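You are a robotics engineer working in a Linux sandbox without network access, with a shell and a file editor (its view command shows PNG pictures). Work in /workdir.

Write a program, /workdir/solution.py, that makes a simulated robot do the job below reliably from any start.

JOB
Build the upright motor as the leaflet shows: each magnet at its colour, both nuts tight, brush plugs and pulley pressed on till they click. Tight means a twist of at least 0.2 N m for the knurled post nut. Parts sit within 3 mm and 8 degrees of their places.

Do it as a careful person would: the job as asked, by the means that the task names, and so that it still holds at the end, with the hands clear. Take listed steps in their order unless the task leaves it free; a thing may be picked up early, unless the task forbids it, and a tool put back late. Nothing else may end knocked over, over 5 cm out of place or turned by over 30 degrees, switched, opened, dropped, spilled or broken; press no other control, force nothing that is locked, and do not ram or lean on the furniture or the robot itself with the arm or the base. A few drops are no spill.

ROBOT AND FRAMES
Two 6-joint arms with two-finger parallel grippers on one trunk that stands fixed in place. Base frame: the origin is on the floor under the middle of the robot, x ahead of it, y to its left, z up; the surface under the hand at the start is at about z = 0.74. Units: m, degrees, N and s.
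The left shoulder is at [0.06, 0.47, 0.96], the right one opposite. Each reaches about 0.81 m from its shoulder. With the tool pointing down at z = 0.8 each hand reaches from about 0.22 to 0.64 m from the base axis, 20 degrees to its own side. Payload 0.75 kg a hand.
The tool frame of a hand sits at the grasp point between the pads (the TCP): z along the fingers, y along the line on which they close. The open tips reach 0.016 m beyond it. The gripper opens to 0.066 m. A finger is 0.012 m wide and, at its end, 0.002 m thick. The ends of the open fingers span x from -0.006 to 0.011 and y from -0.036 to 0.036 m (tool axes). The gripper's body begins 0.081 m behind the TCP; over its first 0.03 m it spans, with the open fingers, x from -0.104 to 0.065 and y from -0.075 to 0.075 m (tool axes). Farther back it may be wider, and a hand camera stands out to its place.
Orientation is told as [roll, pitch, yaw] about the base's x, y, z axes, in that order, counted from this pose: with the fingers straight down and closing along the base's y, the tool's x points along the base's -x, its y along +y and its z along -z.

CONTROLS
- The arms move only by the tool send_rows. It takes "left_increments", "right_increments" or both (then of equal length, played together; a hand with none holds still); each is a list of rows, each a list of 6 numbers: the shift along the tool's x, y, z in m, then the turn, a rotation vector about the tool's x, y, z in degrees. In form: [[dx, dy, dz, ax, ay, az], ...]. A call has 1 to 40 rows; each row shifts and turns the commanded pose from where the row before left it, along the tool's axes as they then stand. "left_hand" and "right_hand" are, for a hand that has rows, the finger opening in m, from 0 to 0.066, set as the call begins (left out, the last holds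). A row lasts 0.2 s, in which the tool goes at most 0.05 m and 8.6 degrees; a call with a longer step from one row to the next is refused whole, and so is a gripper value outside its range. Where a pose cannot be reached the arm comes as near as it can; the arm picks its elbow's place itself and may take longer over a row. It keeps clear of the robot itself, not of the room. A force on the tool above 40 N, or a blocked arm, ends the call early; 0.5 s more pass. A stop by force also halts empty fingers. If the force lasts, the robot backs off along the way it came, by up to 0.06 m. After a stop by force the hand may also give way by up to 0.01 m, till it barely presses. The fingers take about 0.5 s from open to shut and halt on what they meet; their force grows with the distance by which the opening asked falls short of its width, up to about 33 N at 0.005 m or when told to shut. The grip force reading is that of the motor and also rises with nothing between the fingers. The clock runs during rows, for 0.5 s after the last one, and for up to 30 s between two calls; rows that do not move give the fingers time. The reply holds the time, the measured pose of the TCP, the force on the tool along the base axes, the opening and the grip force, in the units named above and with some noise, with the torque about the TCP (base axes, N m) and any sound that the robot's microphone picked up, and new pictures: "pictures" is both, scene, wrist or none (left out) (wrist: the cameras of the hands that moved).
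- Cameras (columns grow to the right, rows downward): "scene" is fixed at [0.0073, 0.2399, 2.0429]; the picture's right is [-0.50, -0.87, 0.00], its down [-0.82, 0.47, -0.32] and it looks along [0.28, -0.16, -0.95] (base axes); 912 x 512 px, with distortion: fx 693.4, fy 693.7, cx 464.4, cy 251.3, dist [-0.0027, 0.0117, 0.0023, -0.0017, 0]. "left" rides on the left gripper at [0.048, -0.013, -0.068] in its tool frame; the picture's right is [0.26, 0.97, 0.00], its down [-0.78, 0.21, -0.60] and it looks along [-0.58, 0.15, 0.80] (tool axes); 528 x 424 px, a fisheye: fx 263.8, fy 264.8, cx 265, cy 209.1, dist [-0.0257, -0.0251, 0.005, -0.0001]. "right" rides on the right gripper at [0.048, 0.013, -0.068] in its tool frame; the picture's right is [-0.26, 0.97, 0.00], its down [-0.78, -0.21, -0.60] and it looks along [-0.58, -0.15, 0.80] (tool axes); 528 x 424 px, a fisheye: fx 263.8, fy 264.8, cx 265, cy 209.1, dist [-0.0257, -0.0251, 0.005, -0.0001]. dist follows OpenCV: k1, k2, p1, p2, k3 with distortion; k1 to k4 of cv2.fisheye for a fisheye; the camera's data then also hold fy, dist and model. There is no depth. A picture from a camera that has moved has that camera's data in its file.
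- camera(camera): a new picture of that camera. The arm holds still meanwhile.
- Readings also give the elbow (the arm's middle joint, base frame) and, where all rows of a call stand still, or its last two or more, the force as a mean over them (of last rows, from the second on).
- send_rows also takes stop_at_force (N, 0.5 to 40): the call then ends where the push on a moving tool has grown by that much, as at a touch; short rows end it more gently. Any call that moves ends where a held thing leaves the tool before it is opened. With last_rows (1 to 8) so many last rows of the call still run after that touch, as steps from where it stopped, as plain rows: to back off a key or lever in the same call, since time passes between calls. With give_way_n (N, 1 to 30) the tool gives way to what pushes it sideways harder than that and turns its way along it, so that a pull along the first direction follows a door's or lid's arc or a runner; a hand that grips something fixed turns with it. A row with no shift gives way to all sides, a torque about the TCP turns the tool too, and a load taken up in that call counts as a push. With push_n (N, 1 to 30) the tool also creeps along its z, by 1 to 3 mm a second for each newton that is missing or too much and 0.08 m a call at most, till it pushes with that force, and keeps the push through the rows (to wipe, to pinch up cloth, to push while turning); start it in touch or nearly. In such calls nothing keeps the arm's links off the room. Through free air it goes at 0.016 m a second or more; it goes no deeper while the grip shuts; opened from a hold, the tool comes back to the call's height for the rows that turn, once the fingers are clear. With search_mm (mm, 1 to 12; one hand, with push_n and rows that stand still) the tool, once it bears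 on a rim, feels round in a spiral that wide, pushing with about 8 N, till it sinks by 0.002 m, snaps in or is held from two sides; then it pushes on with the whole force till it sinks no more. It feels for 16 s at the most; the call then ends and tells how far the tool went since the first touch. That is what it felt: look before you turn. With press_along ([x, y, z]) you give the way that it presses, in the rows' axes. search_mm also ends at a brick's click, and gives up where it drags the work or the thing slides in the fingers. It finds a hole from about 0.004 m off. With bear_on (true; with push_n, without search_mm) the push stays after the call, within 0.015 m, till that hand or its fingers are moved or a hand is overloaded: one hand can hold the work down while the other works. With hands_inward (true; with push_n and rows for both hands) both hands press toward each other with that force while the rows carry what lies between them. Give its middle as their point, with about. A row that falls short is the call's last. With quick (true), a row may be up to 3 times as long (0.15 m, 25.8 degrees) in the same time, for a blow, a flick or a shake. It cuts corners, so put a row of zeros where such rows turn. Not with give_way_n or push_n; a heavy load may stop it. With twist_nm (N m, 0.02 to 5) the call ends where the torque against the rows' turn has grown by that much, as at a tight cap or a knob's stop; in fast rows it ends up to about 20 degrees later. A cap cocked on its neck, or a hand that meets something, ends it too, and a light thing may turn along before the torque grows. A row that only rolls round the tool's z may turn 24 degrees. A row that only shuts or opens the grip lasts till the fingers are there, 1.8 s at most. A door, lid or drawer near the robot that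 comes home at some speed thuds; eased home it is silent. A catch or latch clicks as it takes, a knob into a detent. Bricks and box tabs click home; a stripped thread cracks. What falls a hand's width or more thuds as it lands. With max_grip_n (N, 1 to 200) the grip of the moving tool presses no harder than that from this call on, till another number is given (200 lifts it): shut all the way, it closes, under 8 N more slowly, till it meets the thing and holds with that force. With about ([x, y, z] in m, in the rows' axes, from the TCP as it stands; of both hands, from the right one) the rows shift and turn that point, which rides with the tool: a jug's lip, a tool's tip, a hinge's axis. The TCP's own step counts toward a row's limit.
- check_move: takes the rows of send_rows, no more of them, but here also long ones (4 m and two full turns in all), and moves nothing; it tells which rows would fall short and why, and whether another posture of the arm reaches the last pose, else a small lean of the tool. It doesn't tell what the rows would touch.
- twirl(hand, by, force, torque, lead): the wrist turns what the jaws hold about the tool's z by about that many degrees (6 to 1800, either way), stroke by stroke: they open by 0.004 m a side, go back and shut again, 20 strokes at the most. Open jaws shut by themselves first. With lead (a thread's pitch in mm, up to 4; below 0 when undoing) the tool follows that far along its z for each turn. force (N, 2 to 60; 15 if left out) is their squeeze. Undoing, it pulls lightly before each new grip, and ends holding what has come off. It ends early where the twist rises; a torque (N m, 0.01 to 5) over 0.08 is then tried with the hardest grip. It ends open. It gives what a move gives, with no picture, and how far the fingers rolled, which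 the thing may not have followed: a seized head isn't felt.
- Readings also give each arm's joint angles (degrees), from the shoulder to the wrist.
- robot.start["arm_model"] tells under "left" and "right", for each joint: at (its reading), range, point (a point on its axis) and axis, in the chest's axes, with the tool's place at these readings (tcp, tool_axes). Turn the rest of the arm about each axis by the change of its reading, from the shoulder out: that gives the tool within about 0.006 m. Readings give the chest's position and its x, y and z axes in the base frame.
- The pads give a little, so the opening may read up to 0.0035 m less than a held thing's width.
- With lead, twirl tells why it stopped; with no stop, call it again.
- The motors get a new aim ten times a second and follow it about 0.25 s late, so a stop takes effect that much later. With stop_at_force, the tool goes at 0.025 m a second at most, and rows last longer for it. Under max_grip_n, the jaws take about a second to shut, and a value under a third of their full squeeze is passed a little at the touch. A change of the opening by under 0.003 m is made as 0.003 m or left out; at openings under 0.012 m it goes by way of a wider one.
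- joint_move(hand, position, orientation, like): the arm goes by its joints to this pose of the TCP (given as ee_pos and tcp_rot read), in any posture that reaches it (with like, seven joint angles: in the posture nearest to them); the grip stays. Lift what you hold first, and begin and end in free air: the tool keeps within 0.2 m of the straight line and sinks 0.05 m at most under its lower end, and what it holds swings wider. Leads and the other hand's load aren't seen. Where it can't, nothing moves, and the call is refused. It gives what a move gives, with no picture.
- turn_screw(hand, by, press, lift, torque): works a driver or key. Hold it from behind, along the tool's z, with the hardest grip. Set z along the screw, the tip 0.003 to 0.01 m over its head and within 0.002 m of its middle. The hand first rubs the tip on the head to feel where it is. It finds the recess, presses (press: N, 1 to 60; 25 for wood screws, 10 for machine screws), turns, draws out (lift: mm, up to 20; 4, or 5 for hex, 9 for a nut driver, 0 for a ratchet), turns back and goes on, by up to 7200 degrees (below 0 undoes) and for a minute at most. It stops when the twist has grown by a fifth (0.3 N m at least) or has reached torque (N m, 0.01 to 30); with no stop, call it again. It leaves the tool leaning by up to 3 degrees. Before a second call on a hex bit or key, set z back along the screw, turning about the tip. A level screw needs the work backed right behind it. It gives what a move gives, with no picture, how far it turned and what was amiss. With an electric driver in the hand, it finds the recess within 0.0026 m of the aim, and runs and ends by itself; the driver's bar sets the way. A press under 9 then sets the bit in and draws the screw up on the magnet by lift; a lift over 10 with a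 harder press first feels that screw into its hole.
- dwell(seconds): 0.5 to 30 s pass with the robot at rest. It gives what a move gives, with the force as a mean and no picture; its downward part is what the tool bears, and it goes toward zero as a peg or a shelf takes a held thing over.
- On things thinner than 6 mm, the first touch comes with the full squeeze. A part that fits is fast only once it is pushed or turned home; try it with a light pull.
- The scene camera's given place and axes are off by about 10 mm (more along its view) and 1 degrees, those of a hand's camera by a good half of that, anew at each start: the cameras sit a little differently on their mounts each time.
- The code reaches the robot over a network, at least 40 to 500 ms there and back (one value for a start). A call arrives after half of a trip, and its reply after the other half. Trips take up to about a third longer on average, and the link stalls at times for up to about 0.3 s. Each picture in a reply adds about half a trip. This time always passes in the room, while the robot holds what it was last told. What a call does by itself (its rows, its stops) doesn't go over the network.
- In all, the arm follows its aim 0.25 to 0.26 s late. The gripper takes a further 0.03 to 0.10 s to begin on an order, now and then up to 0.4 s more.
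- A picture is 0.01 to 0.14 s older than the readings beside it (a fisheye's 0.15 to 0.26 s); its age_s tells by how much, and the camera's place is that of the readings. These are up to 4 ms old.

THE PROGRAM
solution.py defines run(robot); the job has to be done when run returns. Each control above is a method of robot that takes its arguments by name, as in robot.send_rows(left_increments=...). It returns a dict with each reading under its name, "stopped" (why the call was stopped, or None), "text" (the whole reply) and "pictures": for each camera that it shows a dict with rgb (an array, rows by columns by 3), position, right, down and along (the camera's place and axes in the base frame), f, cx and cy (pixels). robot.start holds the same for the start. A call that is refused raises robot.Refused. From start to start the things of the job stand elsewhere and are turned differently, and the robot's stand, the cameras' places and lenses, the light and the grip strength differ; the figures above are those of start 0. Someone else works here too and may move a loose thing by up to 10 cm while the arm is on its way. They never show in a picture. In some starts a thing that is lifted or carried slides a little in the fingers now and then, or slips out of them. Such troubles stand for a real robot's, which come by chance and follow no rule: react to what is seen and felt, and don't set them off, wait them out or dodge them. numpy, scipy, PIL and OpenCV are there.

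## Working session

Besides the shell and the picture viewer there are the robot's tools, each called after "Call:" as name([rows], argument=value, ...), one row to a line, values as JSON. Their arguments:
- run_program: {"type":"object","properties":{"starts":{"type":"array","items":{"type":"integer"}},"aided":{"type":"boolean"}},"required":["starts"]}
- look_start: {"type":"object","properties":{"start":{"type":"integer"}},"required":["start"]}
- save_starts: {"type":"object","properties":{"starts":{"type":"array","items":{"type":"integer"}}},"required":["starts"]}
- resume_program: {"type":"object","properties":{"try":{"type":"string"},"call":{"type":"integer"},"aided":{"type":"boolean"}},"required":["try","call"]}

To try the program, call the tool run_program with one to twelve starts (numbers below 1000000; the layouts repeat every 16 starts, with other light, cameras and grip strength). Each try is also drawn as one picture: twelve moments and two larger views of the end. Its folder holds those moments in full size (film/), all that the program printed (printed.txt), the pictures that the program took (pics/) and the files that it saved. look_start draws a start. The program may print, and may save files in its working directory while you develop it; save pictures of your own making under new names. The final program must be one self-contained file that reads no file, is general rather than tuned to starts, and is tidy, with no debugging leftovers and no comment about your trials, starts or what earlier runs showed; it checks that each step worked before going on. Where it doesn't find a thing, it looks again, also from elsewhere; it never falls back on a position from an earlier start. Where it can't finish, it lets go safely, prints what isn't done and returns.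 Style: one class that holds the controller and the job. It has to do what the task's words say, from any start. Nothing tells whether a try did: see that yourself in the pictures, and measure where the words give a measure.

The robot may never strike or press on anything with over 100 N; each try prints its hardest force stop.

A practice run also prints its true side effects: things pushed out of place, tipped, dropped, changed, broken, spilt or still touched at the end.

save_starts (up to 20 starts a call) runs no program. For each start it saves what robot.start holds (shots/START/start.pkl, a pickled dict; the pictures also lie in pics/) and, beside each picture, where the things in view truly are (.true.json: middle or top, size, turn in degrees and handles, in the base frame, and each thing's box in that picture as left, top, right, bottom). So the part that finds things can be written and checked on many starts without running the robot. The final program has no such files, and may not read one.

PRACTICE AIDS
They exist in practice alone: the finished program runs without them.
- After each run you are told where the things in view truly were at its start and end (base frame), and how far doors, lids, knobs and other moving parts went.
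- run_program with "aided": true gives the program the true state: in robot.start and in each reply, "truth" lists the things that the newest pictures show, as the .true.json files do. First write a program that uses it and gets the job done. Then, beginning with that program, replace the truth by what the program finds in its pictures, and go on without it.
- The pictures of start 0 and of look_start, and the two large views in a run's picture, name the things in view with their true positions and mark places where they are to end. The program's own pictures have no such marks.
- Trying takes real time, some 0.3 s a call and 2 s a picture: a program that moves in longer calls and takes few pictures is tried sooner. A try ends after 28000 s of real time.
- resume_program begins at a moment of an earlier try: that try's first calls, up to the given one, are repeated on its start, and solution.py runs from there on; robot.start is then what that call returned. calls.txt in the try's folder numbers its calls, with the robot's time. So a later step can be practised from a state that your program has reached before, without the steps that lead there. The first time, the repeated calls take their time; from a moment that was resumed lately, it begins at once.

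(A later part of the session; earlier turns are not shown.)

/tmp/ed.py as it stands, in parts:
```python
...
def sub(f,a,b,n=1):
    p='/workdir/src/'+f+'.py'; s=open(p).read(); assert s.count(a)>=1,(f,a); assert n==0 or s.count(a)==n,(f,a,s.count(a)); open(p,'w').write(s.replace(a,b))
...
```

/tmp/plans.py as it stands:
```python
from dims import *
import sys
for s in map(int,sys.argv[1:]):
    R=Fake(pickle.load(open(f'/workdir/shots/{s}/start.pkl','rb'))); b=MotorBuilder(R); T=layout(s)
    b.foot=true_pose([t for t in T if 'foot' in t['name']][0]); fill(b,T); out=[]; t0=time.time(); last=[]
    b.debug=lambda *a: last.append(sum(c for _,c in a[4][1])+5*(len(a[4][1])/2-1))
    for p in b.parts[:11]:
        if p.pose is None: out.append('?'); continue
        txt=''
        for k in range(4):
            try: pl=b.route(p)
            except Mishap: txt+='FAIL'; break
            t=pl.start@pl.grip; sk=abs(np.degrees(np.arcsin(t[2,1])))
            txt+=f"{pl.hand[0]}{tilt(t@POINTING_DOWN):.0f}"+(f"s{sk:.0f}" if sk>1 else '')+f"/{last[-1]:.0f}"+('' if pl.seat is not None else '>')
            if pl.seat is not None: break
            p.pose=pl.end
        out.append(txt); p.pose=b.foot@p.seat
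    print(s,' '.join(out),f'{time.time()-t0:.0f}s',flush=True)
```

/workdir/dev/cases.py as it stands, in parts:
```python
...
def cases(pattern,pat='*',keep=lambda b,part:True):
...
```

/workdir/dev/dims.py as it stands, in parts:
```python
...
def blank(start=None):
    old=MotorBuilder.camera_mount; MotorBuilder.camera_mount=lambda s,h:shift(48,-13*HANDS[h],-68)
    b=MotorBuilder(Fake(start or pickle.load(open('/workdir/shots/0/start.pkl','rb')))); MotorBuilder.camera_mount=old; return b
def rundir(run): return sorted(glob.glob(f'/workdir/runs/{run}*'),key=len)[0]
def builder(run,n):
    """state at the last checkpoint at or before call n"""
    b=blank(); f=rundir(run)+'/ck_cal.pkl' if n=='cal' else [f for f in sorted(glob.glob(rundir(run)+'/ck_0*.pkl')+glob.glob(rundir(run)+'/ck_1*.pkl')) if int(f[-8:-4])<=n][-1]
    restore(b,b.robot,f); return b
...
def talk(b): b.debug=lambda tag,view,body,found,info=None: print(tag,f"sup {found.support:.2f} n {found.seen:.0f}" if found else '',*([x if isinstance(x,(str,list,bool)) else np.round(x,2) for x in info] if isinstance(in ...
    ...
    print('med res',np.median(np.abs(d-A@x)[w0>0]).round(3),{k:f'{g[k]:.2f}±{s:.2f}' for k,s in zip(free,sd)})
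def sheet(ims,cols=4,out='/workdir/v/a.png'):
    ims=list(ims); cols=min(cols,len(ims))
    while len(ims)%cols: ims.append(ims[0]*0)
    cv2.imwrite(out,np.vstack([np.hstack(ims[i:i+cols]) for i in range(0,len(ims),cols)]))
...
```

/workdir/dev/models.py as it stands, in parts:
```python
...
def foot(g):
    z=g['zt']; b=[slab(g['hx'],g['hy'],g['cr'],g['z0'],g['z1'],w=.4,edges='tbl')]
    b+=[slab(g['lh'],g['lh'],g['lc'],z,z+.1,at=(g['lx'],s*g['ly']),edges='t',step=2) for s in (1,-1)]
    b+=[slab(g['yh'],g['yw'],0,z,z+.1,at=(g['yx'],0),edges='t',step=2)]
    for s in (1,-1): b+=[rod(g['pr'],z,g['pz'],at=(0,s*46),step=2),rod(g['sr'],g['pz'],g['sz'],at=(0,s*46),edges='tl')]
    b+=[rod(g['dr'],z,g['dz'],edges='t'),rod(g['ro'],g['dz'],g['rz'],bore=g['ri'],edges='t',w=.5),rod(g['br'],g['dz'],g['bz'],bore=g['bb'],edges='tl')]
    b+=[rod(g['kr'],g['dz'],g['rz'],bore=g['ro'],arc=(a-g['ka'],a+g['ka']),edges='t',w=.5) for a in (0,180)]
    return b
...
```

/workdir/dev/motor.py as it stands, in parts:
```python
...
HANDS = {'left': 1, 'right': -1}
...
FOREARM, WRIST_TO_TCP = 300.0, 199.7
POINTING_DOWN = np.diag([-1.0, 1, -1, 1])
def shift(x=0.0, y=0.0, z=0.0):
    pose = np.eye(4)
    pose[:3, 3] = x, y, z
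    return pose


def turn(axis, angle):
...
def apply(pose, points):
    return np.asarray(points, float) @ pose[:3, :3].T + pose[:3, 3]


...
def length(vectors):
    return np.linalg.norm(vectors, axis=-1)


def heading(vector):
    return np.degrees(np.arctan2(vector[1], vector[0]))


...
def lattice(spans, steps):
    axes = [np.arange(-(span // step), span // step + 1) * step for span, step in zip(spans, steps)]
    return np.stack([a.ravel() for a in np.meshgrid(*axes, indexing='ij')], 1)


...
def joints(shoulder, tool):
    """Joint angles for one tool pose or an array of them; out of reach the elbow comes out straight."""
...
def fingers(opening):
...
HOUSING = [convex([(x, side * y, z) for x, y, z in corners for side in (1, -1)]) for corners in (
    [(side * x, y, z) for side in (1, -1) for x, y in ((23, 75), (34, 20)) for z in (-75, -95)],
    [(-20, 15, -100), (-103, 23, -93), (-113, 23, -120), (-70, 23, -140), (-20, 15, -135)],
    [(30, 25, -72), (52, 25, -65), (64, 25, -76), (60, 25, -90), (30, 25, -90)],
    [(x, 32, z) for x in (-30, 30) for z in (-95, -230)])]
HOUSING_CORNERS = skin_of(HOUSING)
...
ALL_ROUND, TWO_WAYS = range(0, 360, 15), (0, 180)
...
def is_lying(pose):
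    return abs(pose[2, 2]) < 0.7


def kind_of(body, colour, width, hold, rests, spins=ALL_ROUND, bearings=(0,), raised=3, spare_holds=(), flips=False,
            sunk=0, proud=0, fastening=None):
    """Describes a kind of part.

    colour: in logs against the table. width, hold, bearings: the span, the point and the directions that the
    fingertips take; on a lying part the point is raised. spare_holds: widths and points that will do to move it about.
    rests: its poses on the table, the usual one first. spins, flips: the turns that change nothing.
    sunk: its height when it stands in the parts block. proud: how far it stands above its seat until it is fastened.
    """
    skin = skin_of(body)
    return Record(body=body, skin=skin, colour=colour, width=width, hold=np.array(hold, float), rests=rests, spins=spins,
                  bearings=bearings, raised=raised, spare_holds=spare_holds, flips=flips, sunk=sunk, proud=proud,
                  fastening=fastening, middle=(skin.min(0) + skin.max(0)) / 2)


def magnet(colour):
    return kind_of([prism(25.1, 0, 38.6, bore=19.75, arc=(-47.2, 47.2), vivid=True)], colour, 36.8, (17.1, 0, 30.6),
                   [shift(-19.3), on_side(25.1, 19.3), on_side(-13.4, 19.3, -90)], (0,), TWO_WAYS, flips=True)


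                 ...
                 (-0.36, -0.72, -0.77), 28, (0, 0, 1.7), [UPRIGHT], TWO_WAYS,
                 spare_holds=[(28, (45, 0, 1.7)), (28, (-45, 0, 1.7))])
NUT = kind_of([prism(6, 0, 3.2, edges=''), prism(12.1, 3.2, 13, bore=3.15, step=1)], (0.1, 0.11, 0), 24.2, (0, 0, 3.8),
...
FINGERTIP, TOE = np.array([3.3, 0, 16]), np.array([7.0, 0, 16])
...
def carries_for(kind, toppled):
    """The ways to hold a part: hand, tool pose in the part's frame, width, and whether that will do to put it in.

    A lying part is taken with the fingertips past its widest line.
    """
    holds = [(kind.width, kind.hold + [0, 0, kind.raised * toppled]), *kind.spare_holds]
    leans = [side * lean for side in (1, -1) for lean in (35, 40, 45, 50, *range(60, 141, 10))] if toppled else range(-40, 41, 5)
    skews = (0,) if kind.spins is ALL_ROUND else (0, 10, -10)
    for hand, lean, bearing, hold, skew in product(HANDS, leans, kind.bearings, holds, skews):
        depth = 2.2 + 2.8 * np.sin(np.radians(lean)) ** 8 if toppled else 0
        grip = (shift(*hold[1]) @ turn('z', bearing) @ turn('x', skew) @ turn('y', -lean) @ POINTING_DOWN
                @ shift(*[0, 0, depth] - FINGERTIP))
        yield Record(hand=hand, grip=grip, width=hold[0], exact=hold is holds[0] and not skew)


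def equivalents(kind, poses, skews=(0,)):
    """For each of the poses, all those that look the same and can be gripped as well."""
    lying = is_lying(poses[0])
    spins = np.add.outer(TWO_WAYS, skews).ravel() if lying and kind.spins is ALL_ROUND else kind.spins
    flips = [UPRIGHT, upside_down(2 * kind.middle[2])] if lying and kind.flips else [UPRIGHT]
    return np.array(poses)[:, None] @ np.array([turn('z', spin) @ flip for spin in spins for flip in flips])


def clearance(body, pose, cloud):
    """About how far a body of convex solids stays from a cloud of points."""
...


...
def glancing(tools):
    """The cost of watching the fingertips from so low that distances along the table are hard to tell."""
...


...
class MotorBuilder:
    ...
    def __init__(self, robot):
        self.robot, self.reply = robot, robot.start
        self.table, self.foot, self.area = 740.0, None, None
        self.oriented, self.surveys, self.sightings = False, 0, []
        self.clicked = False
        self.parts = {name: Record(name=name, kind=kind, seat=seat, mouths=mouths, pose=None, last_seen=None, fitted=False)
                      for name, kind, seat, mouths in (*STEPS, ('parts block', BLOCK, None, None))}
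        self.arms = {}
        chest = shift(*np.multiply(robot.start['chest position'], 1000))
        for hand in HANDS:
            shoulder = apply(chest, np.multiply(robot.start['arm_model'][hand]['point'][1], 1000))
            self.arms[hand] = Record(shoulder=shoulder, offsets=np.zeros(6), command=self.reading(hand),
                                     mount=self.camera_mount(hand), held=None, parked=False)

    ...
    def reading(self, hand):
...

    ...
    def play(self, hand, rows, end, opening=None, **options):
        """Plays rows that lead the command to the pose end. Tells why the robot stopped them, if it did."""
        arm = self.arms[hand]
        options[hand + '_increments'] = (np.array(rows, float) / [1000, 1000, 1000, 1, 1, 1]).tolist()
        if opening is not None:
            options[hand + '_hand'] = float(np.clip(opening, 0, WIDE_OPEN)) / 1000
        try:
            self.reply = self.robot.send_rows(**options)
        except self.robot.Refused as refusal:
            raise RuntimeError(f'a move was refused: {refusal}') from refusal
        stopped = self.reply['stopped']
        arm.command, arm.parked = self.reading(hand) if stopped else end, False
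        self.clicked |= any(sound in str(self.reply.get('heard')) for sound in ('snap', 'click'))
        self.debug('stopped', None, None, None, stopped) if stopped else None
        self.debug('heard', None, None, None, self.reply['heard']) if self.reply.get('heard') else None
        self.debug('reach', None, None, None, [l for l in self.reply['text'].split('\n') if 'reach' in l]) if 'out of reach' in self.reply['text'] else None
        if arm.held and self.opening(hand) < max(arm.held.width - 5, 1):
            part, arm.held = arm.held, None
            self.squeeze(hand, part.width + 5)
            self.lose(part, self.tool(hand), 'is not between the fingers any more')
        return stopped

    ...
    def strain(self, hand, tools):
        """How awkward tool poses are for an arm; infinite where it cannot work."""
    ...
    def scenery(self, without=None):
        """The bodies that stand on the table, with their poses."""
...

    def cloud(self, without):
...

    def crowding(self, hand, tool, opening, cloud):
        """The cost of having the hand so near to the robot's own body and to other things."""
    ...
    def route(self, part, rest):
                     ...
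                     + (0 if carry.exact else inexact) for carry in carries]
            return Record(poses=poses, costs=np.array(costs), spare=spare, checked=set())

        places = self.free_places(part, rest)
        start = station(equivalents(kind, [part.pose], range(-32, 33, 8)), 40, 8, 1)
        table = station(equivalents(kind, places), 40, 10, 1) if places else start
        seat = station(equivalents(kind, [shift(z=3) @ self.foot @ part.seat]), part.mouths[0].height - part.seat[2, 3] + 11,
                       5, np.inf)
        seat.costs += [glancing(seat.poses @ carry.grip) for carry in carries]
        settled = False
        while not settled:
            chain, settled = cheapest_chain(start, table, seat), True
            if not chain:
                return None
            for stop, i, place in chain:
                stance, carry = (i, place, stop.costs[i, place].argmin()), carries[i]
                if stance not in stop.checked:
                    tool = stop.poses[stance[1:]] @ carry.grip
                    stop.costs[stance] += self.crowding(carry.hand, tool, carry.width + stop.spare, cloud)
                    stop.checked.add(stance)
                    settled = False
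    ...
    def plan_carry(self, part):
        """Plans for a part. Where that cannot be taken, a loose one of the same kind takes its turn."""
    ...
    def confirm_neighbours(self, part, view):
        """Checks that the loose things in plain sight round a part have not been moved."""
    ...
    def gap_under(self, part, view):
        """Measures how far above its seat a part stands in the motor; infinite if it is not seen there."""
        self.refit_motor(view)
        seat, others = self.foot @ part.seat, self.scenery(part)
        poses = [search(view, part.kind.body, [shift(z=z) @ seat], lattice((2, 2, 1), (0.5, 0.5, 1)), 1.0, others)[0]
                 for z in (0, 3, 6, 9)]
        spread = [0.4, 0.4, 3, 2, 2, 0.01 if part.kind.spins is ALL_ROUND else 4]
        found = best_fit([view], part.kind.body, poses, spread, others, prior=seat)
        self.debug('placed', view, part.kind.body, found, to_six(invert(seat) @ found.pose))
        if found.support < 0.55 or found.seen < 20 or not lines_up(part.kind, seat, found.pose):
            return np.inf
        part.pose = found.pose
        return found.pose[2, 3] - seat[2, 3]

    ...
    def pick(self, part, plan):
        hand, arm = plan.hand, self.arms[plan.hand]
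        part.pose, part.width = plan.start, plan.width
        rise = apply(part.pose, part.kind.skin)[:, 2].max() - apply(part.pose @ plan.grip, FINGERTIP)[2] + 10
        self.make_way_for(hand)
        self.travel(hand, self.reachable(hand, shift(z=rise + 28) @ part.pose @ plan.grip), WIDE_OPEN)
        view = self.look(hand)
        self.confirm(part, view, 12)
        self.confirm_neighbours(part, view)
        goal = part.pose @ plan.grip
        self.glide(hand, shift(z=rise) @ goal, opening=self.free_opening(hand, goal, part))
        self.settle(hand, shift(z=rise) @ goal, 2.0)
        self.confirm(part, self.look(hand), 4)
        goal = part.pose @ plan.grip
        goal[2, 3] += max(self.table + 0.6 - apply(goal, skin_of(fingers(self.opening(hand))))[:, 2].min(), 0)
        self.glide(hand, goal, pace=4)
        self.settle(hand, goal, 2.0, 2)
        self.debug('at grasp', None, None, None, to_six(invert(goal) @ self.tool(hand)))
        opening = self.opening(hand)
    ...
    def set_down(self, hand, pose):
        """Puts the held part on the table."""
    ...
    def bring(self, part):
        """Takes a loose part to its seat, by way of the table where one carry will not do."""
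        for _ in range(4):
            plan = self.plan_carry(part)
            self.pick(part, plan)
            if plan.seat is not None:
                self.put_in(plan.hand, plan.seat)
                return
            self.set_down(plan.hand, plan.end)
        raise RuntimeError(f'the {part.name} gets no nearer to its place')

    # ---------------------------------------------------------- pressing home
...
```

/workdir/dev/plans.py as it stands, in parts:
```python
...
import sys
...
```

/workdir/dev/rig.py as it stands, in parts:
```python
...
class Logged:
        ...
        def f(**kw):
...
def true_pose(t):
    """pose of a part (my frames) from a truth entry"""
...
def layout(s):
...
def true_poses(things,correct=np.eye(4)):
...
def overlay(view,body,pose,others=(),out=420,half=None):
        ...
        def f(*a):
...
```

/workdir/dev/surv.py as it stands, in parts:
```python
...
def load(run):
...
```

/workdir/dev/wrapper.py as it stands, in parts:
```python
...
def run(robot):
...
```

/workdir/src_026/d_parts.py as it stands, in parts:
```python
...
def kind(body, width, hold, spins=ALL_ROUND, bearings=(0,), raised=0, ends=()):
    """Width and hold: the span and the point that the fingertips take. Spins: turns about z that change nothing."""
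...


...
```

```bash
cd /workdir && ls runs/030_start12 | head -40; grep -n "MISHAP\|route" runs/030_start12/debug.txt | cut -c1-200; cat > /tmp/p12.py <<'E'
from dims import *
np.set_printoptions(precision=1)
b=builder('030_start12',9999); talk(b)
for p in b.parts.values(): print(p.name,p.fitted,None if p.pose is None else (apply(p.pose,p.kind.middle),round(heading(p.pose[:2,0]))))
print(b.foot[:3,3],[a.offsets for a in b.arms.values()])
p=b.parts['bridge']; cloud=b.cloud(p)
for c in carries_for(p.kind,False):
    for pose in equivalents(p.kind,[p.pose])[0]:
        t=pose@c.grip; s=max(b.strain(c.hand,shift(z=z)@t) for z in (0,40))
        if s<np.inf: print(c.hand,apply(c.grip,FINGERTIP),t[:3,2].round(2),round(float(s),1),b.crowding(c.hand,t,36,cloud))
E
./py /tmp/p12.py | cut -c1-200 | head -60
```

```text
calls.txt
cases
ck_0048.pkl
ck_0069.pkl
ck_0099.pkl
ck_0158.pkl
ck_0188.pkl
ck_0218.pkl
dbg
debug.txt
film
film.png
log.pkl
pics
printed.txt
solution.py
35:48 route ring [('l', 0.7), ('l', 1.6)] 20.0 20.0 58
51:69 route red magnet [('l', 0.6), ('l', 5.1)] 20.0 19.95 37.4
77:99 route blue magnet [('r', 0.2), ('r', 1.9)] 5.0 4.99 37.4
124:158 route armature [('l', 1.0), ('l', 2.1)] 25.0 25.04 36
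145:188 route collar [('r', 0.9), ('r', 2.9)] 10.0 10.02 15
167:218 MISHAP no arm can take the bridge to its place
168:218 MISHAP no arm can take the bridge to its place
169:218 MISHAP no arm can take the bridge to its place
170:218 MISHAP no arm can take the bridge to its place
171:218 MISHAP no arm can take the bridge to its place
172:218 MISHAP no arm can take the bridge to its place
ring True (array([457.6, -36.9, 769.1]), 0)
red magnet True (array([457.4, -18.7, 775.3]), 91)
blue magnet True (array([457.2, -55.8, 772.9]), -92)
armature True (array([458. , -37.3, 802.8]), 0)
collar True (array([457.6, -37.8, 810. ]), 0)
bridge False (array([585.1,  59.8, 743.3]), 66)
left nut False (array([ 355.4, -233.4,  746.4]), 0)
right nut False (array([ 497.9, -188.5,  746.7]), 0)
left plug False (array([ 549.7, -249.4,  746.2]), 20)
right plug False (array([ 669.8, -248.5,  746.2]), 57)
pulley False (array([ 473. , -238. ,  746.2]), 0)
parts block False (array([ 593.7, -136.2,  750.7]), 1)
[457.8 -37.5 739.4] [array([ 0.6, -0.4,  0.4, -0.6, -1.4, -1.4]), array([ 0.2,  0.3, -0.6,  0.6, -2. ,  0.8])]
right [45.   0.   1.7] [ 0.3  0.6 -0.8] 4.3 inf
right [45.   0.   1.7] [ 0.4  0.5 -0.8] 5.4 inf
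right [45.   0.   1.7] [ 0.1  0.6 -0.8] 6.7 inf
right [45.   0.   1.7] [ 0.2  0.5 -0.8] 5.1 inf
right [45.   0.   1.7] [ 0.4  0.5 -0.8] 5.1 inf
right [45.   0.   1.7] [ 0.3  0.4 -0.8] 6.0 inf
right [-45.    0.    1.7] [ 0.4  0.5 -0.8] 4.2 inf
right [-45.    0.    1.7] [ 0.3  0.6 -0.8] 3.7 inf
right [-45.    0.    1.7] [ 0.4  0.5 -0.8] 4.5 inf
```

```bash
cd /workdir && cat > /tmp/dist.py <<'E'
from dims import *
import collections
D=collections.defaultdict(list)
for s in range(16):
    T=layout(s); f=[t for t in T if 'foot' in t['name']][0]; fc=np.array(f['centre'])*1e3
    print(s,'foot',fc[:2].round().astype(int),end=' ')
    for t in T:
        if 'foot' in t['name'] or 'panel' in t['name'] or 'leaflet' in t['name']: continue
        c=np.array(t['centre'])*1e3; D[t['name']].append([*c[:2],*(c-fc)[:2]])
        if 'bridge' in t['name']: print('bridge',c[:2].round().astype(int),(c-fc)[:2].round().astype(int),t['yaw'],end='')
    print()
for k,v in D.items(): v=np.array(v); print(k,len(v),v.min(0).round(),v.max(0).round())
s=pickle.load(open('/workdir/shots/0/start.pkl','rb')); print(s['arm_model']['left']['range'])
im=np.full((700,700,3),255,np.uint8)
for k,v in D.items():
    for x,y,dx,dy in v: cv2.putText(im,k.split()[-1][:2] if 'magnet' not in k else 'M',(int(350-dy)-6,int(350-dx)+4),0,.4,(0,0,255) if 'bridge' in k else (0,0,0),1)
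cv2.circle(im,(350,350),40,(255,0,0),1); cv2.imwrite('/workdir/v/a.png',im)
E
./py /tmp/dist.py
```

```text
0 foot [400  60] bridge [582 254] [182 194] -86.0
1 foot [500  10] bridge [342   6] [-158   -4] -86.0
2 foot [450 110] bridge [466 306] [ 16 196] -100.0
3 foot [450  60] bridge [568 235] [118 175] -121.0
4 foot [450 110] bridge [448 233] [ -2 123] -172.0
5 foot [450  60] bridge [489 278] [ 39 218] -129.0
6 foot [400  10] bridge [523 164] [123 154] -3.0
7 foot [400 -90] bridge [493  92] [ 93 182] -93.0
8 foot [400 -40] bridge [534 100] [134 140] -73.0
9 foot [450 -90] bridge [572   7] [122  97] -50.0
10 foot [400  10] bridge [440 197] [ 40 187] 168.0
11 foot [450  60] bridge [417 231] [-33 171] -164.0
12 foot [450 -40] bridge [577  56] [127  96] -115.0
13 foot [500 110] bridge [636 235] [136 125] -106.0
14 foot [400 -90] bridge [553  91] [153 181] 136.0
15 foot [450  60] bridge [535 179] [ 85 119] -89.0
steel yoke ring 16 [ 290. -111. -135.  -21.] [603. 388. 153. 281.]
red magnet 16 [ 285.   40. -151.   72.] [441. 301.  18. 248.]
blue magnet 16 [ 262. -136. -155.  -96.] [432. 249.  21. 189.]
copper armature 16 [ 326. -310. -105. -234.] [626. 292. 167. 207.]
white thrust collar 16 [ 290. -212. -160. -172.] [585. 289. 185. 229.]
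brown bearing bridge 16 [ 342.    6. -158.   -4.] [636. 306. 182. 218.]
knurled post nut 32 [ 240. -308. -160. -218.] [493. 120.  43.  60.]
black brush plug 32 [ 405. -315.  -41. -225.] [662. 101. 211.  92.]
yellow drive pulley 16 [ 339. -293. -111. -222.] [ 556.  -41.   84. -101.]
drilled parts block 13 [ 535. -190.  102. -100.] [585.  10. 143. -50.]
[[-175.0, 175.0], [-104.0, 70.0], [0.0, 0.0], [2.0, 178.0], [-175.0, 175.0], [-105.0, 126.0], [-175.0, 175.0]]
```

View /workdir/v/a.png

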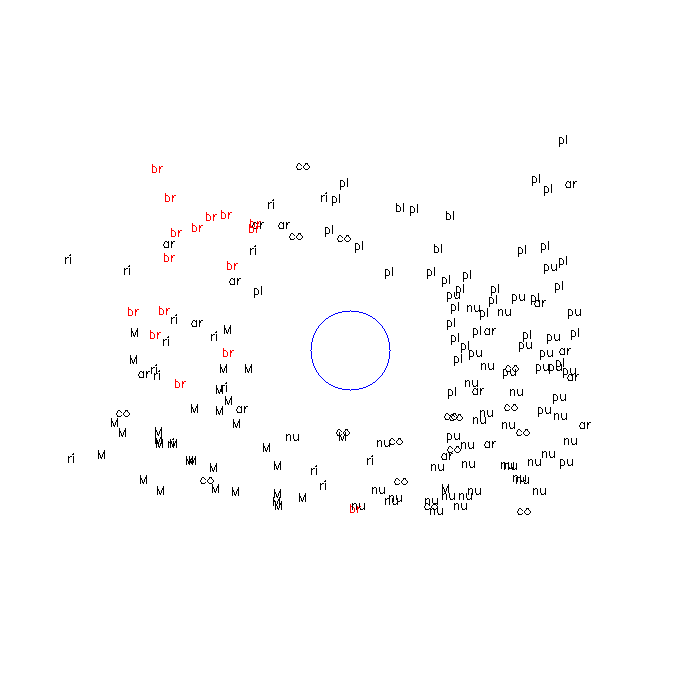

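```bash
cd /workdir && cat > /tmp/p12.py <<'E'
from dims import *
np.set_printoptions(precision=1)
b=builder('030_start12',9999); talk(b)
p=b.parts['bridge']; cloud=b.cloud(p)
for hand in HANDS:
 for x in (-50,-45,-25,0,25,45,50):
  for flip in (0,180):
   for skew in (0,-10,10):
    for lean in range(-55,56,3):
        grip=shift(x,0,1.7)@turn('z',flip)@turn('x',skew)@turn('y',-lean)@POINTING_DOWN@shift(*[0,0,0]-FINGERTIP); t=p.pose@grip
        sh=b.arms[hand].shoulder; reach=length(apply(t,[0,0,-WRIST_TO_TCP])-sh); q=joints(sh,t)
        if reach<596 and abs(q[5])<172 and abs(q[3])<150:
            print(hand,x,flip,skew,lean,'reach %.0f'%reach,q[3:],'low %.0f'%(apply(t,HOUSING_CORNERS)[:,2].min()-b.table),[round(float(clearance([s],t,cloud))) for s in HOUSING],round(clearance(fingers(36),t,cloud))); break
E
./py /tmp/p12.py | cut -c1-200 | head -60; sed -n 1,12p dev/plans.py >/dev/null
```

```text
right -50 0 0 35 reach 590 [ 21.9  42.8 -38.4] low 40 [3, 50, 17, 23] 1
right -50 0 -10 29 reach 593 [  3.7  44.8 -27. ] low 43 [1, 45, 14, 14] 0
right -50 0 10 41 reach 589 [ 39.3  43.6 -48.3] low 26 [4, 50, 11, 23] 3
right -50 180 0 -55 reach 546 [84.3 23.5 78.6] low -23 [-10, -3, 31, 16] -11
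right -50 180 -10 -55 reach 557 [78.  31.1 92.5] low -27 [-8, -2, 39, 13] -10
right -50 180 10 -55 reach 537 [98.5 16.6 57.4] low -27 [-10, -5, 21, 6] -13
right -45 0 0 35 reach 594 [ 21.   44.6 -37. ] low 40 [7, 50, 17, 23] 3
right -45 0 -10 32 reach 590 [  6.2  40.  -29.2] low 39 [1, 45, 14, 14] 0
right -45 0 10 41 reach 593 [ 38.   45.  -46.3] low 26 [7, 50, 11, 23] 4
right -45 180 0 -55 reach 551 [82.  23.4 81.3] low -23 [-10, -6, 33, 16] -10
right -45 180 -10 -55 reach 561 [76.2 31.1 94.7] low -27 [-8, -5, 41, 12] -11
right -45 180 10 -55 reach 541 [95.3 16.3 60.9] low -27 [-10, -7, 21, 6] -12
right -25 0 0 44 reach 591 [ 32.8  34.5 -47.5] low 25 [6, 50, 12, 18] 7
right -25 0 -10 38 reach 593 [ 11.5  35.  -33.5] low 30 [2, 45, 14, 15] 9
right -25 0 10 50 reach 590 [ 51.7  36.8 -58.3] low 9 [6, 50, 7, 16] 4
right -25 180 0 -55 reach 568 [71.7 23.6 93.1] low -23 [-10, -12, 36, 12] -4
right -25 180 -10 -55 reach 578 [ 68.3  31.9 104.6] low -27 [-2, -12, 45, 6] -4
right -25 180 10 -55 reach 559 [80.4 15.7 76.9] low -27 [-10, -13, 26, 6] -5
right 0 0 0 53 reach 596 [ 46.5  29.1 -59.1] low 8 [11, 50, 10, 17] 7
right 0 0 -10 50 reach 591 [ 32.1  22.8 -52.9] low 9 [6, 42, 9, 13] 2
right 0 180 0 -55 reach 590 [ 56.3  26.1 110.6] low -23 [4, -8, 46, 16] 4
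right 0 180 10 -55 reach 581 [ 58.1  17.2 100.7] low -27 [4, -9, 38, 6] -4
```

```bash
cd /workdir && cat dev/ed.py && cat > /tmp/e.py <<'E'
from ed import *
sub('b_shapes',"""    [(x, 32, z) for x in (-30, 30) for z in (-95, -230)])]""","""    [(x, 32, z) for x in (-30, 30) for z in range(-95, -231, -27)])]""")
sub('d_parts',"""raised=3, spare_holds=(), flips=False,
            sunk=0, proud=0, fastening=None):""","""raised=3, spare_holds=(), skews=(0,),
            flips=False, sunk=0, proud=0, fastening=None):""")
sub('d_parts',"""spare_holds: widths and points that will do to move it about.
""","""spare_holds, skews: other widths and points, and sideways
    leans of the hand, that will do to move it about.
""")
sub('d_parts',"""spare_holds=spare_holds, flips=flips, sunk=sunk, proud=proud,
                  fastening=fastening,""","""spare_holds=spare_holds, skews=skews, flips=flips, sunk=sunk,
                  proud=proud, fastening=fastening,""")
sub('d_parts',"""(0,), TWO_WAYS, flips=True)""","""(0,), TWO_WAYS,
                   skews=(0, 10, -10), flips=True)""")
sub('d_parts',"""spare_holds=[(28, (45, 0, 1.7)), (28, (-45, 0, 1.7))])""","""spare_holds=[(28, (x, 0, 1.7)) for x in (-45, -22, 22, 45)], skews=(0, 5, -5))""")
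sub('d_parts',"""if toppled else range(-40, 41, 5)
    skews = (0,) if kind.spins is ALL_ROUND else (0, 10, -10)
    for hand, lean, bearing, hold, skew in product(HANDS, leans, kind.bearings, holds, skews):""","""if toppled else range(-55, 56, 5)
    for hand, lean, bearing, hold, skew in product(HANDS, leans, kind.bearings, holds, kind.skews):""")
sub('d_parts',"""exact=hold is holds[0] and not skew)""","""exact=hold is holds[0] and not skew and (toppled or abs(lean) <= 40))""")
sub('e_control',"""pose=None, last_seen=None, fitted=False)""","""pose=None, last_seen=None, fitted=False,
                                   failures=[])""")
sub('e_control',"""        arm.command, arm.parked = self.reading(hand) if stopped else end, False
""","""        arm.command = self.reading(hand) if stopped or 'out of reach' in self.reply['text'] else end
        arm.parked = False
""")
sub('e_control',"""        seat.costs += [glancing(seat.poses @ carry.grip) for carry in carries]
""","""        seat.costs += [glancing(seat.poses @ carry.grip) for carry in carries]
        for failure in part.failures:
            start.costs[[carry.hand == failure.hand and np.abs(carry.grip - failure.grip)[:3, :3].max() < 0.15
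                         for carry in carries]] += 3
""")
sub('g_handling',"""        self.confirm_neighbours(part, view)
""","""        self.confirm_neighbours(part, view)
        part.failures.append(plan)  # until it has come off
""")
sub('g_handling',"""            self.set_down(plan.hand, plan.end)
""","""            self.set_down(plan.hand, plan.end)
            part.failures.pop()
""")
E
./py /tmp/e.py && ./build && cat > dev/randplans.py <<'E'
"""randplans.py SEED N: planner on shuffled layouts"""
from dims import *
import collections
rng=np.random.default_rng(int(sys.argv[1])); LAY=[layout(s) for s in range(16)]; stat=collections.defaultdict(list)
FT=[true_pose([t for t in T if 'foot' in t['name']][0]) for T in LAY]; PO=[true_poses(T) for T in LAY]
for it in range(int(sys.argv[2])):
    s=rng.integers(16); b=blank(); b.foot=shift(*rng.uniform(-9,9,2))@FT[s]; last=[]
    b.debug=lambda *a: last.append(sum(c for _,c in a[4][1])+5*(len(a[4][1])/2-1))
    b.parts['parts block'].pose=shift(*b.foot[:2,3]+(135,-100),740)
    for p in list(b.parts.values())[:11]:
        while True:
            k=rng.integers(16)
            if p.name not in PO[k] or PO[k][p.name][2,3]>750: continue
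            mid=apply(PO[k][p.name],p.kind.middle)[:2]-FT[k][:2,3]+b.foot[:2,3]+rng.normal(0,20,2)
            pose=shift(*mid,740)@turn('z',rng.uniform(0,360))@p.kind.rests[0]
            if 235<mid[0]<670 and abs(mid[1])<390 and min(length(mid-a.shoulder[:2]) for a in b.arms.values())<690 and KDTree(b.cloud(p)[:,:2]).query(apply(pose,p.kind.skin)[:,:2])[0].min()>25: break
        p.pose=pose
    b.area=Delaunay(np.vstack([[pose[:2,3] for _,pose in b.scenery()],b.foot[:2,3]+lattice((100,150),(100,150))])); t0=time.time()
    for p in list(b.parts.values())[:11]:
        where=(apply(p.pose,p.kind.middle)[:2].round(),round(heading(p.pose[:2,2 if is_lying(p.pose) else 0])),b.foot[:2,3].round()); n=0
        for k in range(4):
            try: pl=b.plan_carry(p)
            except RuntimeError: n=9; print('FAIL',it,p.name,k,*where,flush=True); break
            n+=1
            if pl.seat is not None: break
            p.pose=pl.end
        stat[p.name].append(n); p.pose=b.foot@p.seat; p.fitted=True
for k,v in stat.items(): print(k,np.bincount(v,minlength=4)[1:])
E
(time ./py dev/randplans.py 1 25 > /tmp/r1.txt 2>&1) 2>&1 | grep real & (./py dev/randplans.py 2 25 > /tmp/r2.txt 2>&1); wait; cat /tmp/r1.txt /tmp/r2.txt | cut -c1-200
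```

```text
import re
def sub(f,a,b,n=1):
    p='/workdir/src/'+f+'.py'; s=open(p).read(); assert s.count(a)>=1,(f,a); assert n==0 or s.count(a)==n,(f,a,s.count(a)); open(p,'w').write(s.replace(a,b))
def between(f,a,b,new):
    p='/workdir/src/'+f+'.py'; s=open(p).read(); i=s.index(a); j=s.index(b,i+1); open(p,'w').write(s[:i]+new+s[j:])
real	2m19.868s
ring [25  0  0]
red magnet [24  1  0]
blue magnet [25  0  0]
armature [25  0  0]
collar [25  0  0]
bridge [24  1  0]
left nut [24  1  0]
right nut [25  0  0]
left plug [15 10  0]
right plug [19  6  0]
pulley [24  1  0]
FAIL 6 bridge 0 [660. 136.] -140 [493.   9.]
ring [25  0  0]
red magnet [24  1  0]
blue magnet [24  1  0]
armature [23  2  0]
collar [25  0  0]
bridge [22  2  0  0  0  0  0  0  1]
left nut [21  4  0]
right nut [24  1  0]
left plug [11 14  0]
right plug [14 11  0]
pulley [22  3  0]
```

```bash
cd /workdir; cat > dev/gaps.py <<'E'
from cases import *
np.set_printoptions(precision=1)
ims=[]; SHOW=os.environ.get("SHOW","").split()
for c in cases('gap_under_*',sys.argv[2],lambda b,p:sys.argv[1] in p.name):
    p,b=c.part,c.b; out=[]; b.debug=lambda tag,view,body,found,info=None: out.append((found,info))
    g=b.gap_under(p,c.view); f,info=out[-1]; t=c.truth
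    tg=t['at'][2]-apply(b.foot@p.seat,p.kind.middle)[2] if t else np.nan
    print(c.run[:3],c.run[9:],c.n,p.name,'%.2f n%.0f'%(f.support,f.seen),'gap %.1f true %.1f'%(g,tg),info,t and t.get('tilt',''))
    if f"{c.run[9:]}:{c.n}" in SHOW: ims.append(overlay(c.view,p.kind.body,f.pose))
if ims: sheet(ims)
E
for k in ring magnet armature collar bridge plug pulley; do ./py dev/gaps.py $k '*' 2>&1 | sed 's/  */ /g' | cut -c1-120; done
```

```text
028 0 67 ring 0.90 n193 gap -1.0 true -1.0 [ 0.1 -0.2 -1. 0.3 0.9 -0. ] 0
028 1 69 ring 0.78 n200 gap -0.8 true -0.5 [ 0.1 -0.5 -0.8 0.7 0.5 0. ] 0
028 13 69 ring 0.84 n195 gap -1.6 true -0.1 [-0.3 -0.4 -1.6 0.4 0.7 0. ] 0
028 19 68 ring 0.87 n195 gap -1.4 true -0.2 [ 0.3 0. -1.4 0.1 0.9 -0. ] 0
030 1 67 ring 0.82 n202 gap -0.8 true -0.8 [ 0.6 0.1 -0.8 0.5 0.7 -0. ] 0
030 10 71 ring 0.81 n202 gap -1.0 true -0.9 [ 0.3 0.1 -1. 0.4 0.9 0. ] 0
030 12 69 ring 0.77 n202 gap -1.0 true -0.5 [-0.3 -0.3 -1. 0.6 0.8 0. ] 0
030 5 79 ring 0.87 n196 gap -1.3 true -0.7 [-0. 0.1 -1.3 -0.2 1.1 0. ] 0
030 8 68 ring 0.76 n202 gap -1.1 true -0.4 [-0.3 -0.6 -1.1 0.4 1.1 0. ] 0
028 19 96 red magnet 0.76 n49 gap 0.8 true -0.1 [-0. 0. 0.8 0.4 -1. 0.1] 0
028 19 119 blue magnet 0.54 n124 gap inf true -0.1 [-0.1 -0.2 -0.6 1. -1.3 -0.2] 0
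030 1 95 red magnet 0.86 n79 gap 0.2 true -0.3 [-0.4 -0.3 0.2 0.6 -1.2 1. ] 0
030 1 128 blue magnet 0.51 n64 gap inf true 3.7 [ 0.1 -0. -1.9 0.4 1.9 -1.2] 17
030 1 131 blue magnet 0.44 n77 gap inf true 4.3 [-0. -0.1 -2.2 1. -1.3 2.6] 17
030 10 100 red magnet 0.93 n64 gap 1.1 true -0.4 [-0.1 -0. 1.1 0.5 -0.4 0.7] 0
030 10 128 blue magnet 0.91 n70 gap 1.1 true -0.8 [-0. -0. 1.1 0.3 0.2 1. ] 0
030 12 99 red magnet 0.70 n74 gap 0.7 true -0.2 [-0.2 -0. 0.7 -0.3 -1.4 0.7] 0
030 12 158 blue magnet 0.77 n68 gap 0.2 true 0.6 [-0.1 -0.1 0.2 0.4 -1.1 -2.2] 0
030 5 104 red magnet 0.81 n70 gap 0.8 true -0.3 [-0. 0.1 0.8 -1. 0.3 -0.7] 0
030 5 129 blue magnet 0.84 n63 gap 1.3 true -0.1 [0.1 0. 1.3 0.3 1. 0.4] 0
028 19 148 armature 0.74 n282 gap 1.1 true 0.1 [-0.2 0.6 1.1 -0.7 -0.1 -0. ] 0
030 10 172 armature 0.83 n295 gap 0.0 true 0.1 [-0.4 -0.1 0. 0. -0.1 -0. ] 0
030 12 188 armature 0.76 n302 gap 1.0 true 0.2 [ 0.1 0.5 1. -1.5 -0.6 0. ] 0
030 5 157 armature 0.79 n293 gap 0.8 true -0.2 [ 0. 0.1 0.8 -0.4 -0.1 0. ] 0
028 19 173 collar 0.91 n85 gap 0.3 true -0.7 [-0.1 0.3 0.3 -1.3 1.4 -0. ] 0
030 10 202 collar 0.90 n87 gap 0.4 true -1.0 [ 0.3 0.5 0.4 -2.2 0.3 0. ] 0
030 12 218 collar 0.91 n86 gap 0.1 true -0.1 [-0.1 -0.3 0.1 0.7 -2.2 0. ] 0
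030 5 186 collar 0.84 n88 gap 0.5 true -1.0 [-0.1 0.3 0.5 0.2 -1.4 0. ] 0
028 19 200 bridge 0.96 n236 gap -0.4 true -0.3 [-0.2 0. -0.4 0.9 -0.2 0.2] 0
030 10 230 bridge 0.92 n240 gap -0.1 true -0.4 [ 0.2 -0.2 -0.1 1.5 -0.1 0. ] 0
030 5 217 bridge 0.87 n235 gap -1.0 true -0.3 [-0.7 -0.7 -1. -1.9 0.3 -0. ] 0
028 19 759 left plug 0.64 n51 gap 5.3 true -0.0 [-0.2 0. 5.3 -1.7 -2.7 0. ] 0
028 19 762 left plug 0.83 n30 gap -0.9 true 0.2 [ 0.1 -0. -0.9 0. 0.7 0. ] 0
028 19 806 right plug 0.83 n85 gap 0.9 true 1.0 [-0.1 0.2 0.9 1.2 -0.5 -0. ] 0
028 19 809 right plug 0.85 n70 gap -1.1 true 1.1 [ 0.1 -0.1 -1.1 0. 1.7 0. ] 0
028 19 824 right plug 0.75 n77 gap -1.7 true 0.0 [ 0. 0. -1.7 0.6 2.4 0. ] 0
030 10 445 left plug 0.79 n69 gap -1.6 true 0.1 [ 0.1 -0. -1.6 -2.1 0.2 0. ] 0
030 5 470 left plug 0.80 n63 gap -1.9 true 0.0 [ 0.1 0. -1.9 -0.7 0.4 -0. ] 0
030 5 513 right plug 0.78 n68 gap -1.6 true 1.0 [-0. 0. -1.6 -0.3 -0.9 -0. ] 0
030 5 518 right plug 0.93 n90 gap 0.1 true 1.0 [ 0.2 -0.1 0.1 1.8 1.5 -0. ] 0
030 5 529 right plug 0.77 n71 gap -1.6 true 0.0 [ 0. -0.1 -1.6 1.8 1.3 -0. ] 0
028 19 857 pulley 0.79 n161 gap 0.3 true 0.3 [-0. -0.4 0.3 0.6 0.3 0. ] 0
030 5 563 pulley 0.70 n114 gap 0.7 true 0.3 [ 0.2 -0.4 0.7 1.8 0.8 0. ] 0
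```

```bash
cd /workdir && SHOW="19:119 1:128 1:131 12:99" ./py dev/gaps.py magnet '*' >/dev/null; ls runs/028_start19/cases | grep -c .; dev/g 028_start19 100 125 "placed|MISHAP|DONE"; dev/g 030_start1 96 140 | head -40
```

```text
229
119 placed sup 0.85 n 127 [-0.21 -0.22 -1.73 0.4 -0.29 -0.57]
119 DONE blue magnet t=344 [('red magne', [450, 78, 776], 90.0, 0), ('blue magn', [449, 42, 776], -90.0, 0), ('motor foo', [450, 60, 786], -90.0, 0)]
98 rest sup 0.92 n 86 blue magnet [0.5 1.25 -0.05 -0. 0. -0.56]
100 rest sup 0.84 n 74 blue magnet [-0.49 0.07 -0.13 0. -0. -0.36]
101 at grasp [0.65 0.67 0.49 0.12 0.18 0.08]
102 shut 35.4 33.0
104 held sup 0.79 n 71 [0.07 0.89 4.82 -0.19 -0.36 0.54] loose [0.16 1.21 4.85] slide -4.85
107 held sup 0.69 n 96 [0.59 0.57 5.77 -1.51 5.62 -2.39] loose [0.6 1.22 5.71] slide -5.84
107 foot sup 0.74 n 387 [-0.14 -0.23 -0.19 0.01 -0.05 0.05]
107 host sup 0.74 n 76 ring [0.75 0.27 -0.36 -0. -0. -0.]
112 unsettled [-0.78 1.14 1.89 -0.29 0.23 -0.03]
113 held sup 0.81 n 95 [-0.21 -0.42 -3.37 1.81 2.84 -0.17] loose [-0.39 -1.4 -3.46] slide 3.42
113 foot sup 0.69 n 356 [0.2 0.07 -0.09 -0. 0.02 -0.1]
113 host sup 0.67 n 65 ring [0.85 0.39 -0.29 -0. 0. -0.]
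118 unsettled [-2.46 0.49 1.46 -0.04 -0.25 -0.18]
119 held sup 0.65 n 79 [0.03 0.8 3.03 -0.99 -7.82 -3.01] loose [0.3 2.37 3.45] slide -3.03
119 foot sup 0.64 n 354 [1.07 -1.69 0.31 0. 0. -0.11]
119 host sup 0.82 n 89 ring [0.68 0.61 -0.34 -0. -0. -0.]
120 dry [-3.36 8.2 3.65]
121 peck 46.48 [0. 0.] [-2.01 3.57 -4.53] [-5.3, 6.2, 1.2] 35.0
122 lower 26.28 [1.18 1.32 -0.73] [-5.5, 5.5, 2.3]
123 dry [0.22 1.6 1.3]
124 peck 23.28 [0. 0.] [1.39 1.66 -3.78] [-4.8, 6.4, 1.8] 35.0
125 lower 14.08 [-0.28 -0.06 0.76] [-8.2, 8.0, 2.4]
128 foot sup 0.69 n 428 [-0.93 1.79 -0.06 -0.01 0.03 0.2]
128 placed sup 0.54 n 67 [0.04 -0.03 -2.25 0.44 1.39 2.23]
131 foot sup 0.87 n 269 [-0.72 0.68 -0.59 0.02 -0.07 0.09]
131 placed sup 0.58 n 77 [-0.07 -0.04 -2.86 2.55 -1.62 -0.45]
131 DONE blue magnet t=381 [('red magne', [499, 29, 776], 90.0, 0), ('blue magn', [499, -5, 780], -83.0, 17), ('motor foo', [499, 11, 786], -90.0, 0)]
131 route armature [('l', 1.8), ('l', 3.5)] 35.0 35.0 36
133 rest sup 0.79 n 314 armature [0.19 0.62 0.02 0. -0. -0.]
136 rest sup 0.76 n 339 armature [0.37 0.18 -0.05 0. 0. -0.]
138 at grasp [1.49 0.42 0.23 0.02 0.12 -0.07]
139 shut 35.2 33.5
```

View /workdir/v/a.png

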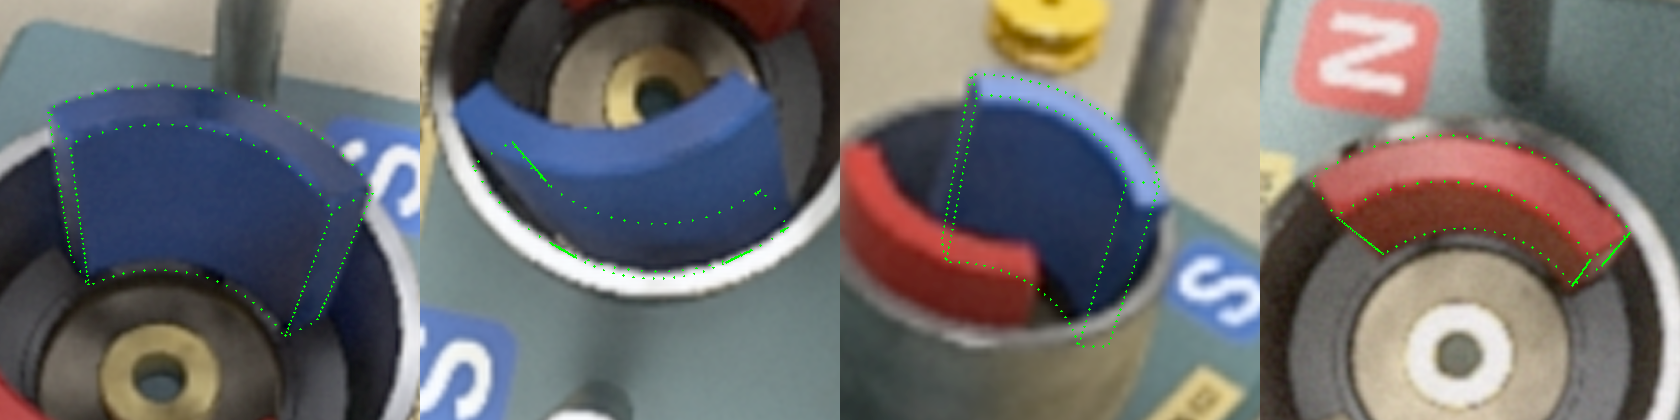

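```bash
cd /workdir && cat > /tmp/e.py <<'E'
from ed import *
sub('f_seeing',"if found.support < 0.55 or found.seen < 20 or not lines_up","if found.support < 0.62 or found.seen < 20 or not lines_up")
E
./py /tmp/e.py; ./build; V=1 ./py dev/held.py plug '*' | sed 's/  */ /g' | cut -c1-130
```

```text
028_start19 700 left plug 0.76 err [-0.5 0.3 0.5] tilt 91.5/91 yaw 0.0 moved [0.1 0.4 0.4]
028_start19 702 left plug 0.83 err [0.1 1.3 0.4] tilt 89.0/89 yaw 0.0 moved [-0. -0. 0.]
028_start19 718 left plug 0.74 err [-0.4 1. -1.3] tilt 90.3/90 yaw 0.0 moved [-0.3 0.6 -0.1]
028_start19 722 left plug 0.69 err [0.6 1.4 1.9] tilt 2.1/2 yaw 0.0 moved [-0.1 0. 0.1]
028_start19 727 left plug 0.63 err [0.1 0.7 1.7] tilt 2.8/3 yaw 0.0 moved [-0.1 -0. -0.1]
028_start19 731 left plug 0.67 err [0.4 0.9 0.9] tilt 2.7/3 yaw 0.0 moved [ 0.2 -0. 0. ]
028_start19 744 left plug S 0.71 err [1.1 0.8 1.1] tilt 1.6/3 yaw 0.0 moved [ 0. -0.2 -0.1]
028_start19 748 left plug S 0.76 err [0.5 1. 1. ] tilt 0.7/2 yaw 0.0 moved [-0.1 -0.1 0. ]
028_start19 754 left plug S 0.72 err [0. 1.2 0.7] tilt 2.8/4 yaw 0.0 moved [ 0.1 0.2 -0.1]
028_start19 756 left plug S 0.57 err [0.8 2.6 0.9] tilt 4.2/1 yaw 0.0 moved [-0.1 0.2 0.4]
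028_start19 771 right plug 0.73 err [-0.1 0.7 0.1] tilt 90.9/91 yaw 0.0 moved [-0. -0. -0.]
028_start19 773 right plug 0.79 err [-0. 0.6 0. ] tilt 92.9/93 yaw 0.0 moved [0.1 0. 0. ]
028_start19 793 right plug 0.79 err [ 0.3 -3.6 0.8] tilt 89.3/89 yaw 0.0 moved [ 0.1 -0.3 1.5]
028_start19 798 right plug 0.67 err [-1.1 -2.5 -5.6] tilt 1.2/0 yaw 0.0 moved [-0.8 -1.3 -3.9]
028_start19 800 right plug 0.63 err [-1.3 -1.8 -5.7] tilt 3.6/3 yaw 0.0 moved [-0. 0.1 -0. ]
028_start19 803 right plug S 0.83 err [-0.7 -2.8 -5.5] tilt 3.2/3 yaw 0.0 moved [-0. 0.1 0. ]
030_start10 407 left plug 0.79 err [ 0.1 0.2 -0.7] tilt 91.7/92 yaw 0.0 moved [-0.1 -0.2 -0.2]
030_start10 410 left plug 0.71 err [ 0. -0.6 -0. ] tilt 90.5/90 yaw 0.0 moved [ 0. -0. 0.]
030_start10 425 left plug 0.75 err [-0.9 0.7 -0. ] tilt 90.4/91 yaw 0.0 moved [0.1 0.1 0. ]
030_start10 430 left plug 0.61 err [ 0.2 -0.3 -0.7] tilt 0.4/0 yaw 0.0 moved [ 0.1 -0. -0. ]
030_start10 433 left plug 0.61 err [ 0.4 0. -0.9] tilt 3.9/4 yaw 0.0 moved [-0.2 -0. -0. ]
030_start10 455 right plug 0.74 err [-0.1 0.2 0.1] tilt 91.5/91 yaw 0.0 moved [0.2 0.4 0.3]
030_start10 458 right plug 0.79 err [-1. 0. 0.5] tilt 89.4/89 yaw 0.0 moved [-0. 0. -0.]
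030_start10 494 right plug 0.67 err [-0.3 0.2 -1. ] tilt 89.6/89 yaw 0.0 moved [ 0. -0.3 0.1]
030_start10 496 right plug 0.62 err [-0.3 0.1 -0.7] tilt 88.6/89 yaw 0.0 moved [-0.1 -0. -0.1]
030_start5 432 left plug 0.61 err [ 0.5 0.2 -1.2] tilt 91.5/92 yaw 0.0 moved [-0.1 -0.3 -0.1]
030_start5 435 left plug 0.68 err [ 0.1 -0.3 -0.4] tilt 92.3/92 yaw 0.0 moved [ 0.3 -0. 0.2]
030_start5 450 left plug 0.71 err [-1.7 1.2 -0.8] tilt 90.3/90 yaw 0.0 moved [ 0.2 0.4 -0.2]
030_start5 455 left plug 0.62 err [-1.6 2.5 -0.8] tilt 1.5/2 yaw 0.0 moved [-0.1 0.7 0.2]
030_start5 460 left plug 0.64 err [-1.7 3.3 -2.1] tilt 4.2/4 yaw 0.0 moved [-0.5 0.6 -2.2]
030_start5 482 right plug 0.85 err [ 3.5 -0.1 -0.1] tilt 89.6/90 yaw 0.0 moved [ 0.1 -0.4 0.7]
030_start5 486 right plug 0.63 err [-1.5 1.1 -1.9] tilt 0.4/1 yaw 0.0 moved [-0.3 -0.3 -0.1]
030_start5 490 right plug 0.69 err [-2.1 2.6 -3.7] tilt 3.2/3 yaw 0.0 moved [-0.5 1.7 -2.3]
030_start5 497 right plug S 0.72 err [-1.8 2.3 -3.8] tilt 2.0/3 yaw 0.0 moved [ 0.1 -0.5 -0.1]
030_start5 500 right plug S 0.73 err [-2.3 2.2 -3.8] tilt 1.7/4 yaw 0.0 moved [ 0.2 -0.2 -0. ]
35 mean [-0.3 0.5 -0.9 -0. 0. 0.7] sd [1.1 1.5 2. 0.9 0. 0.1]
```

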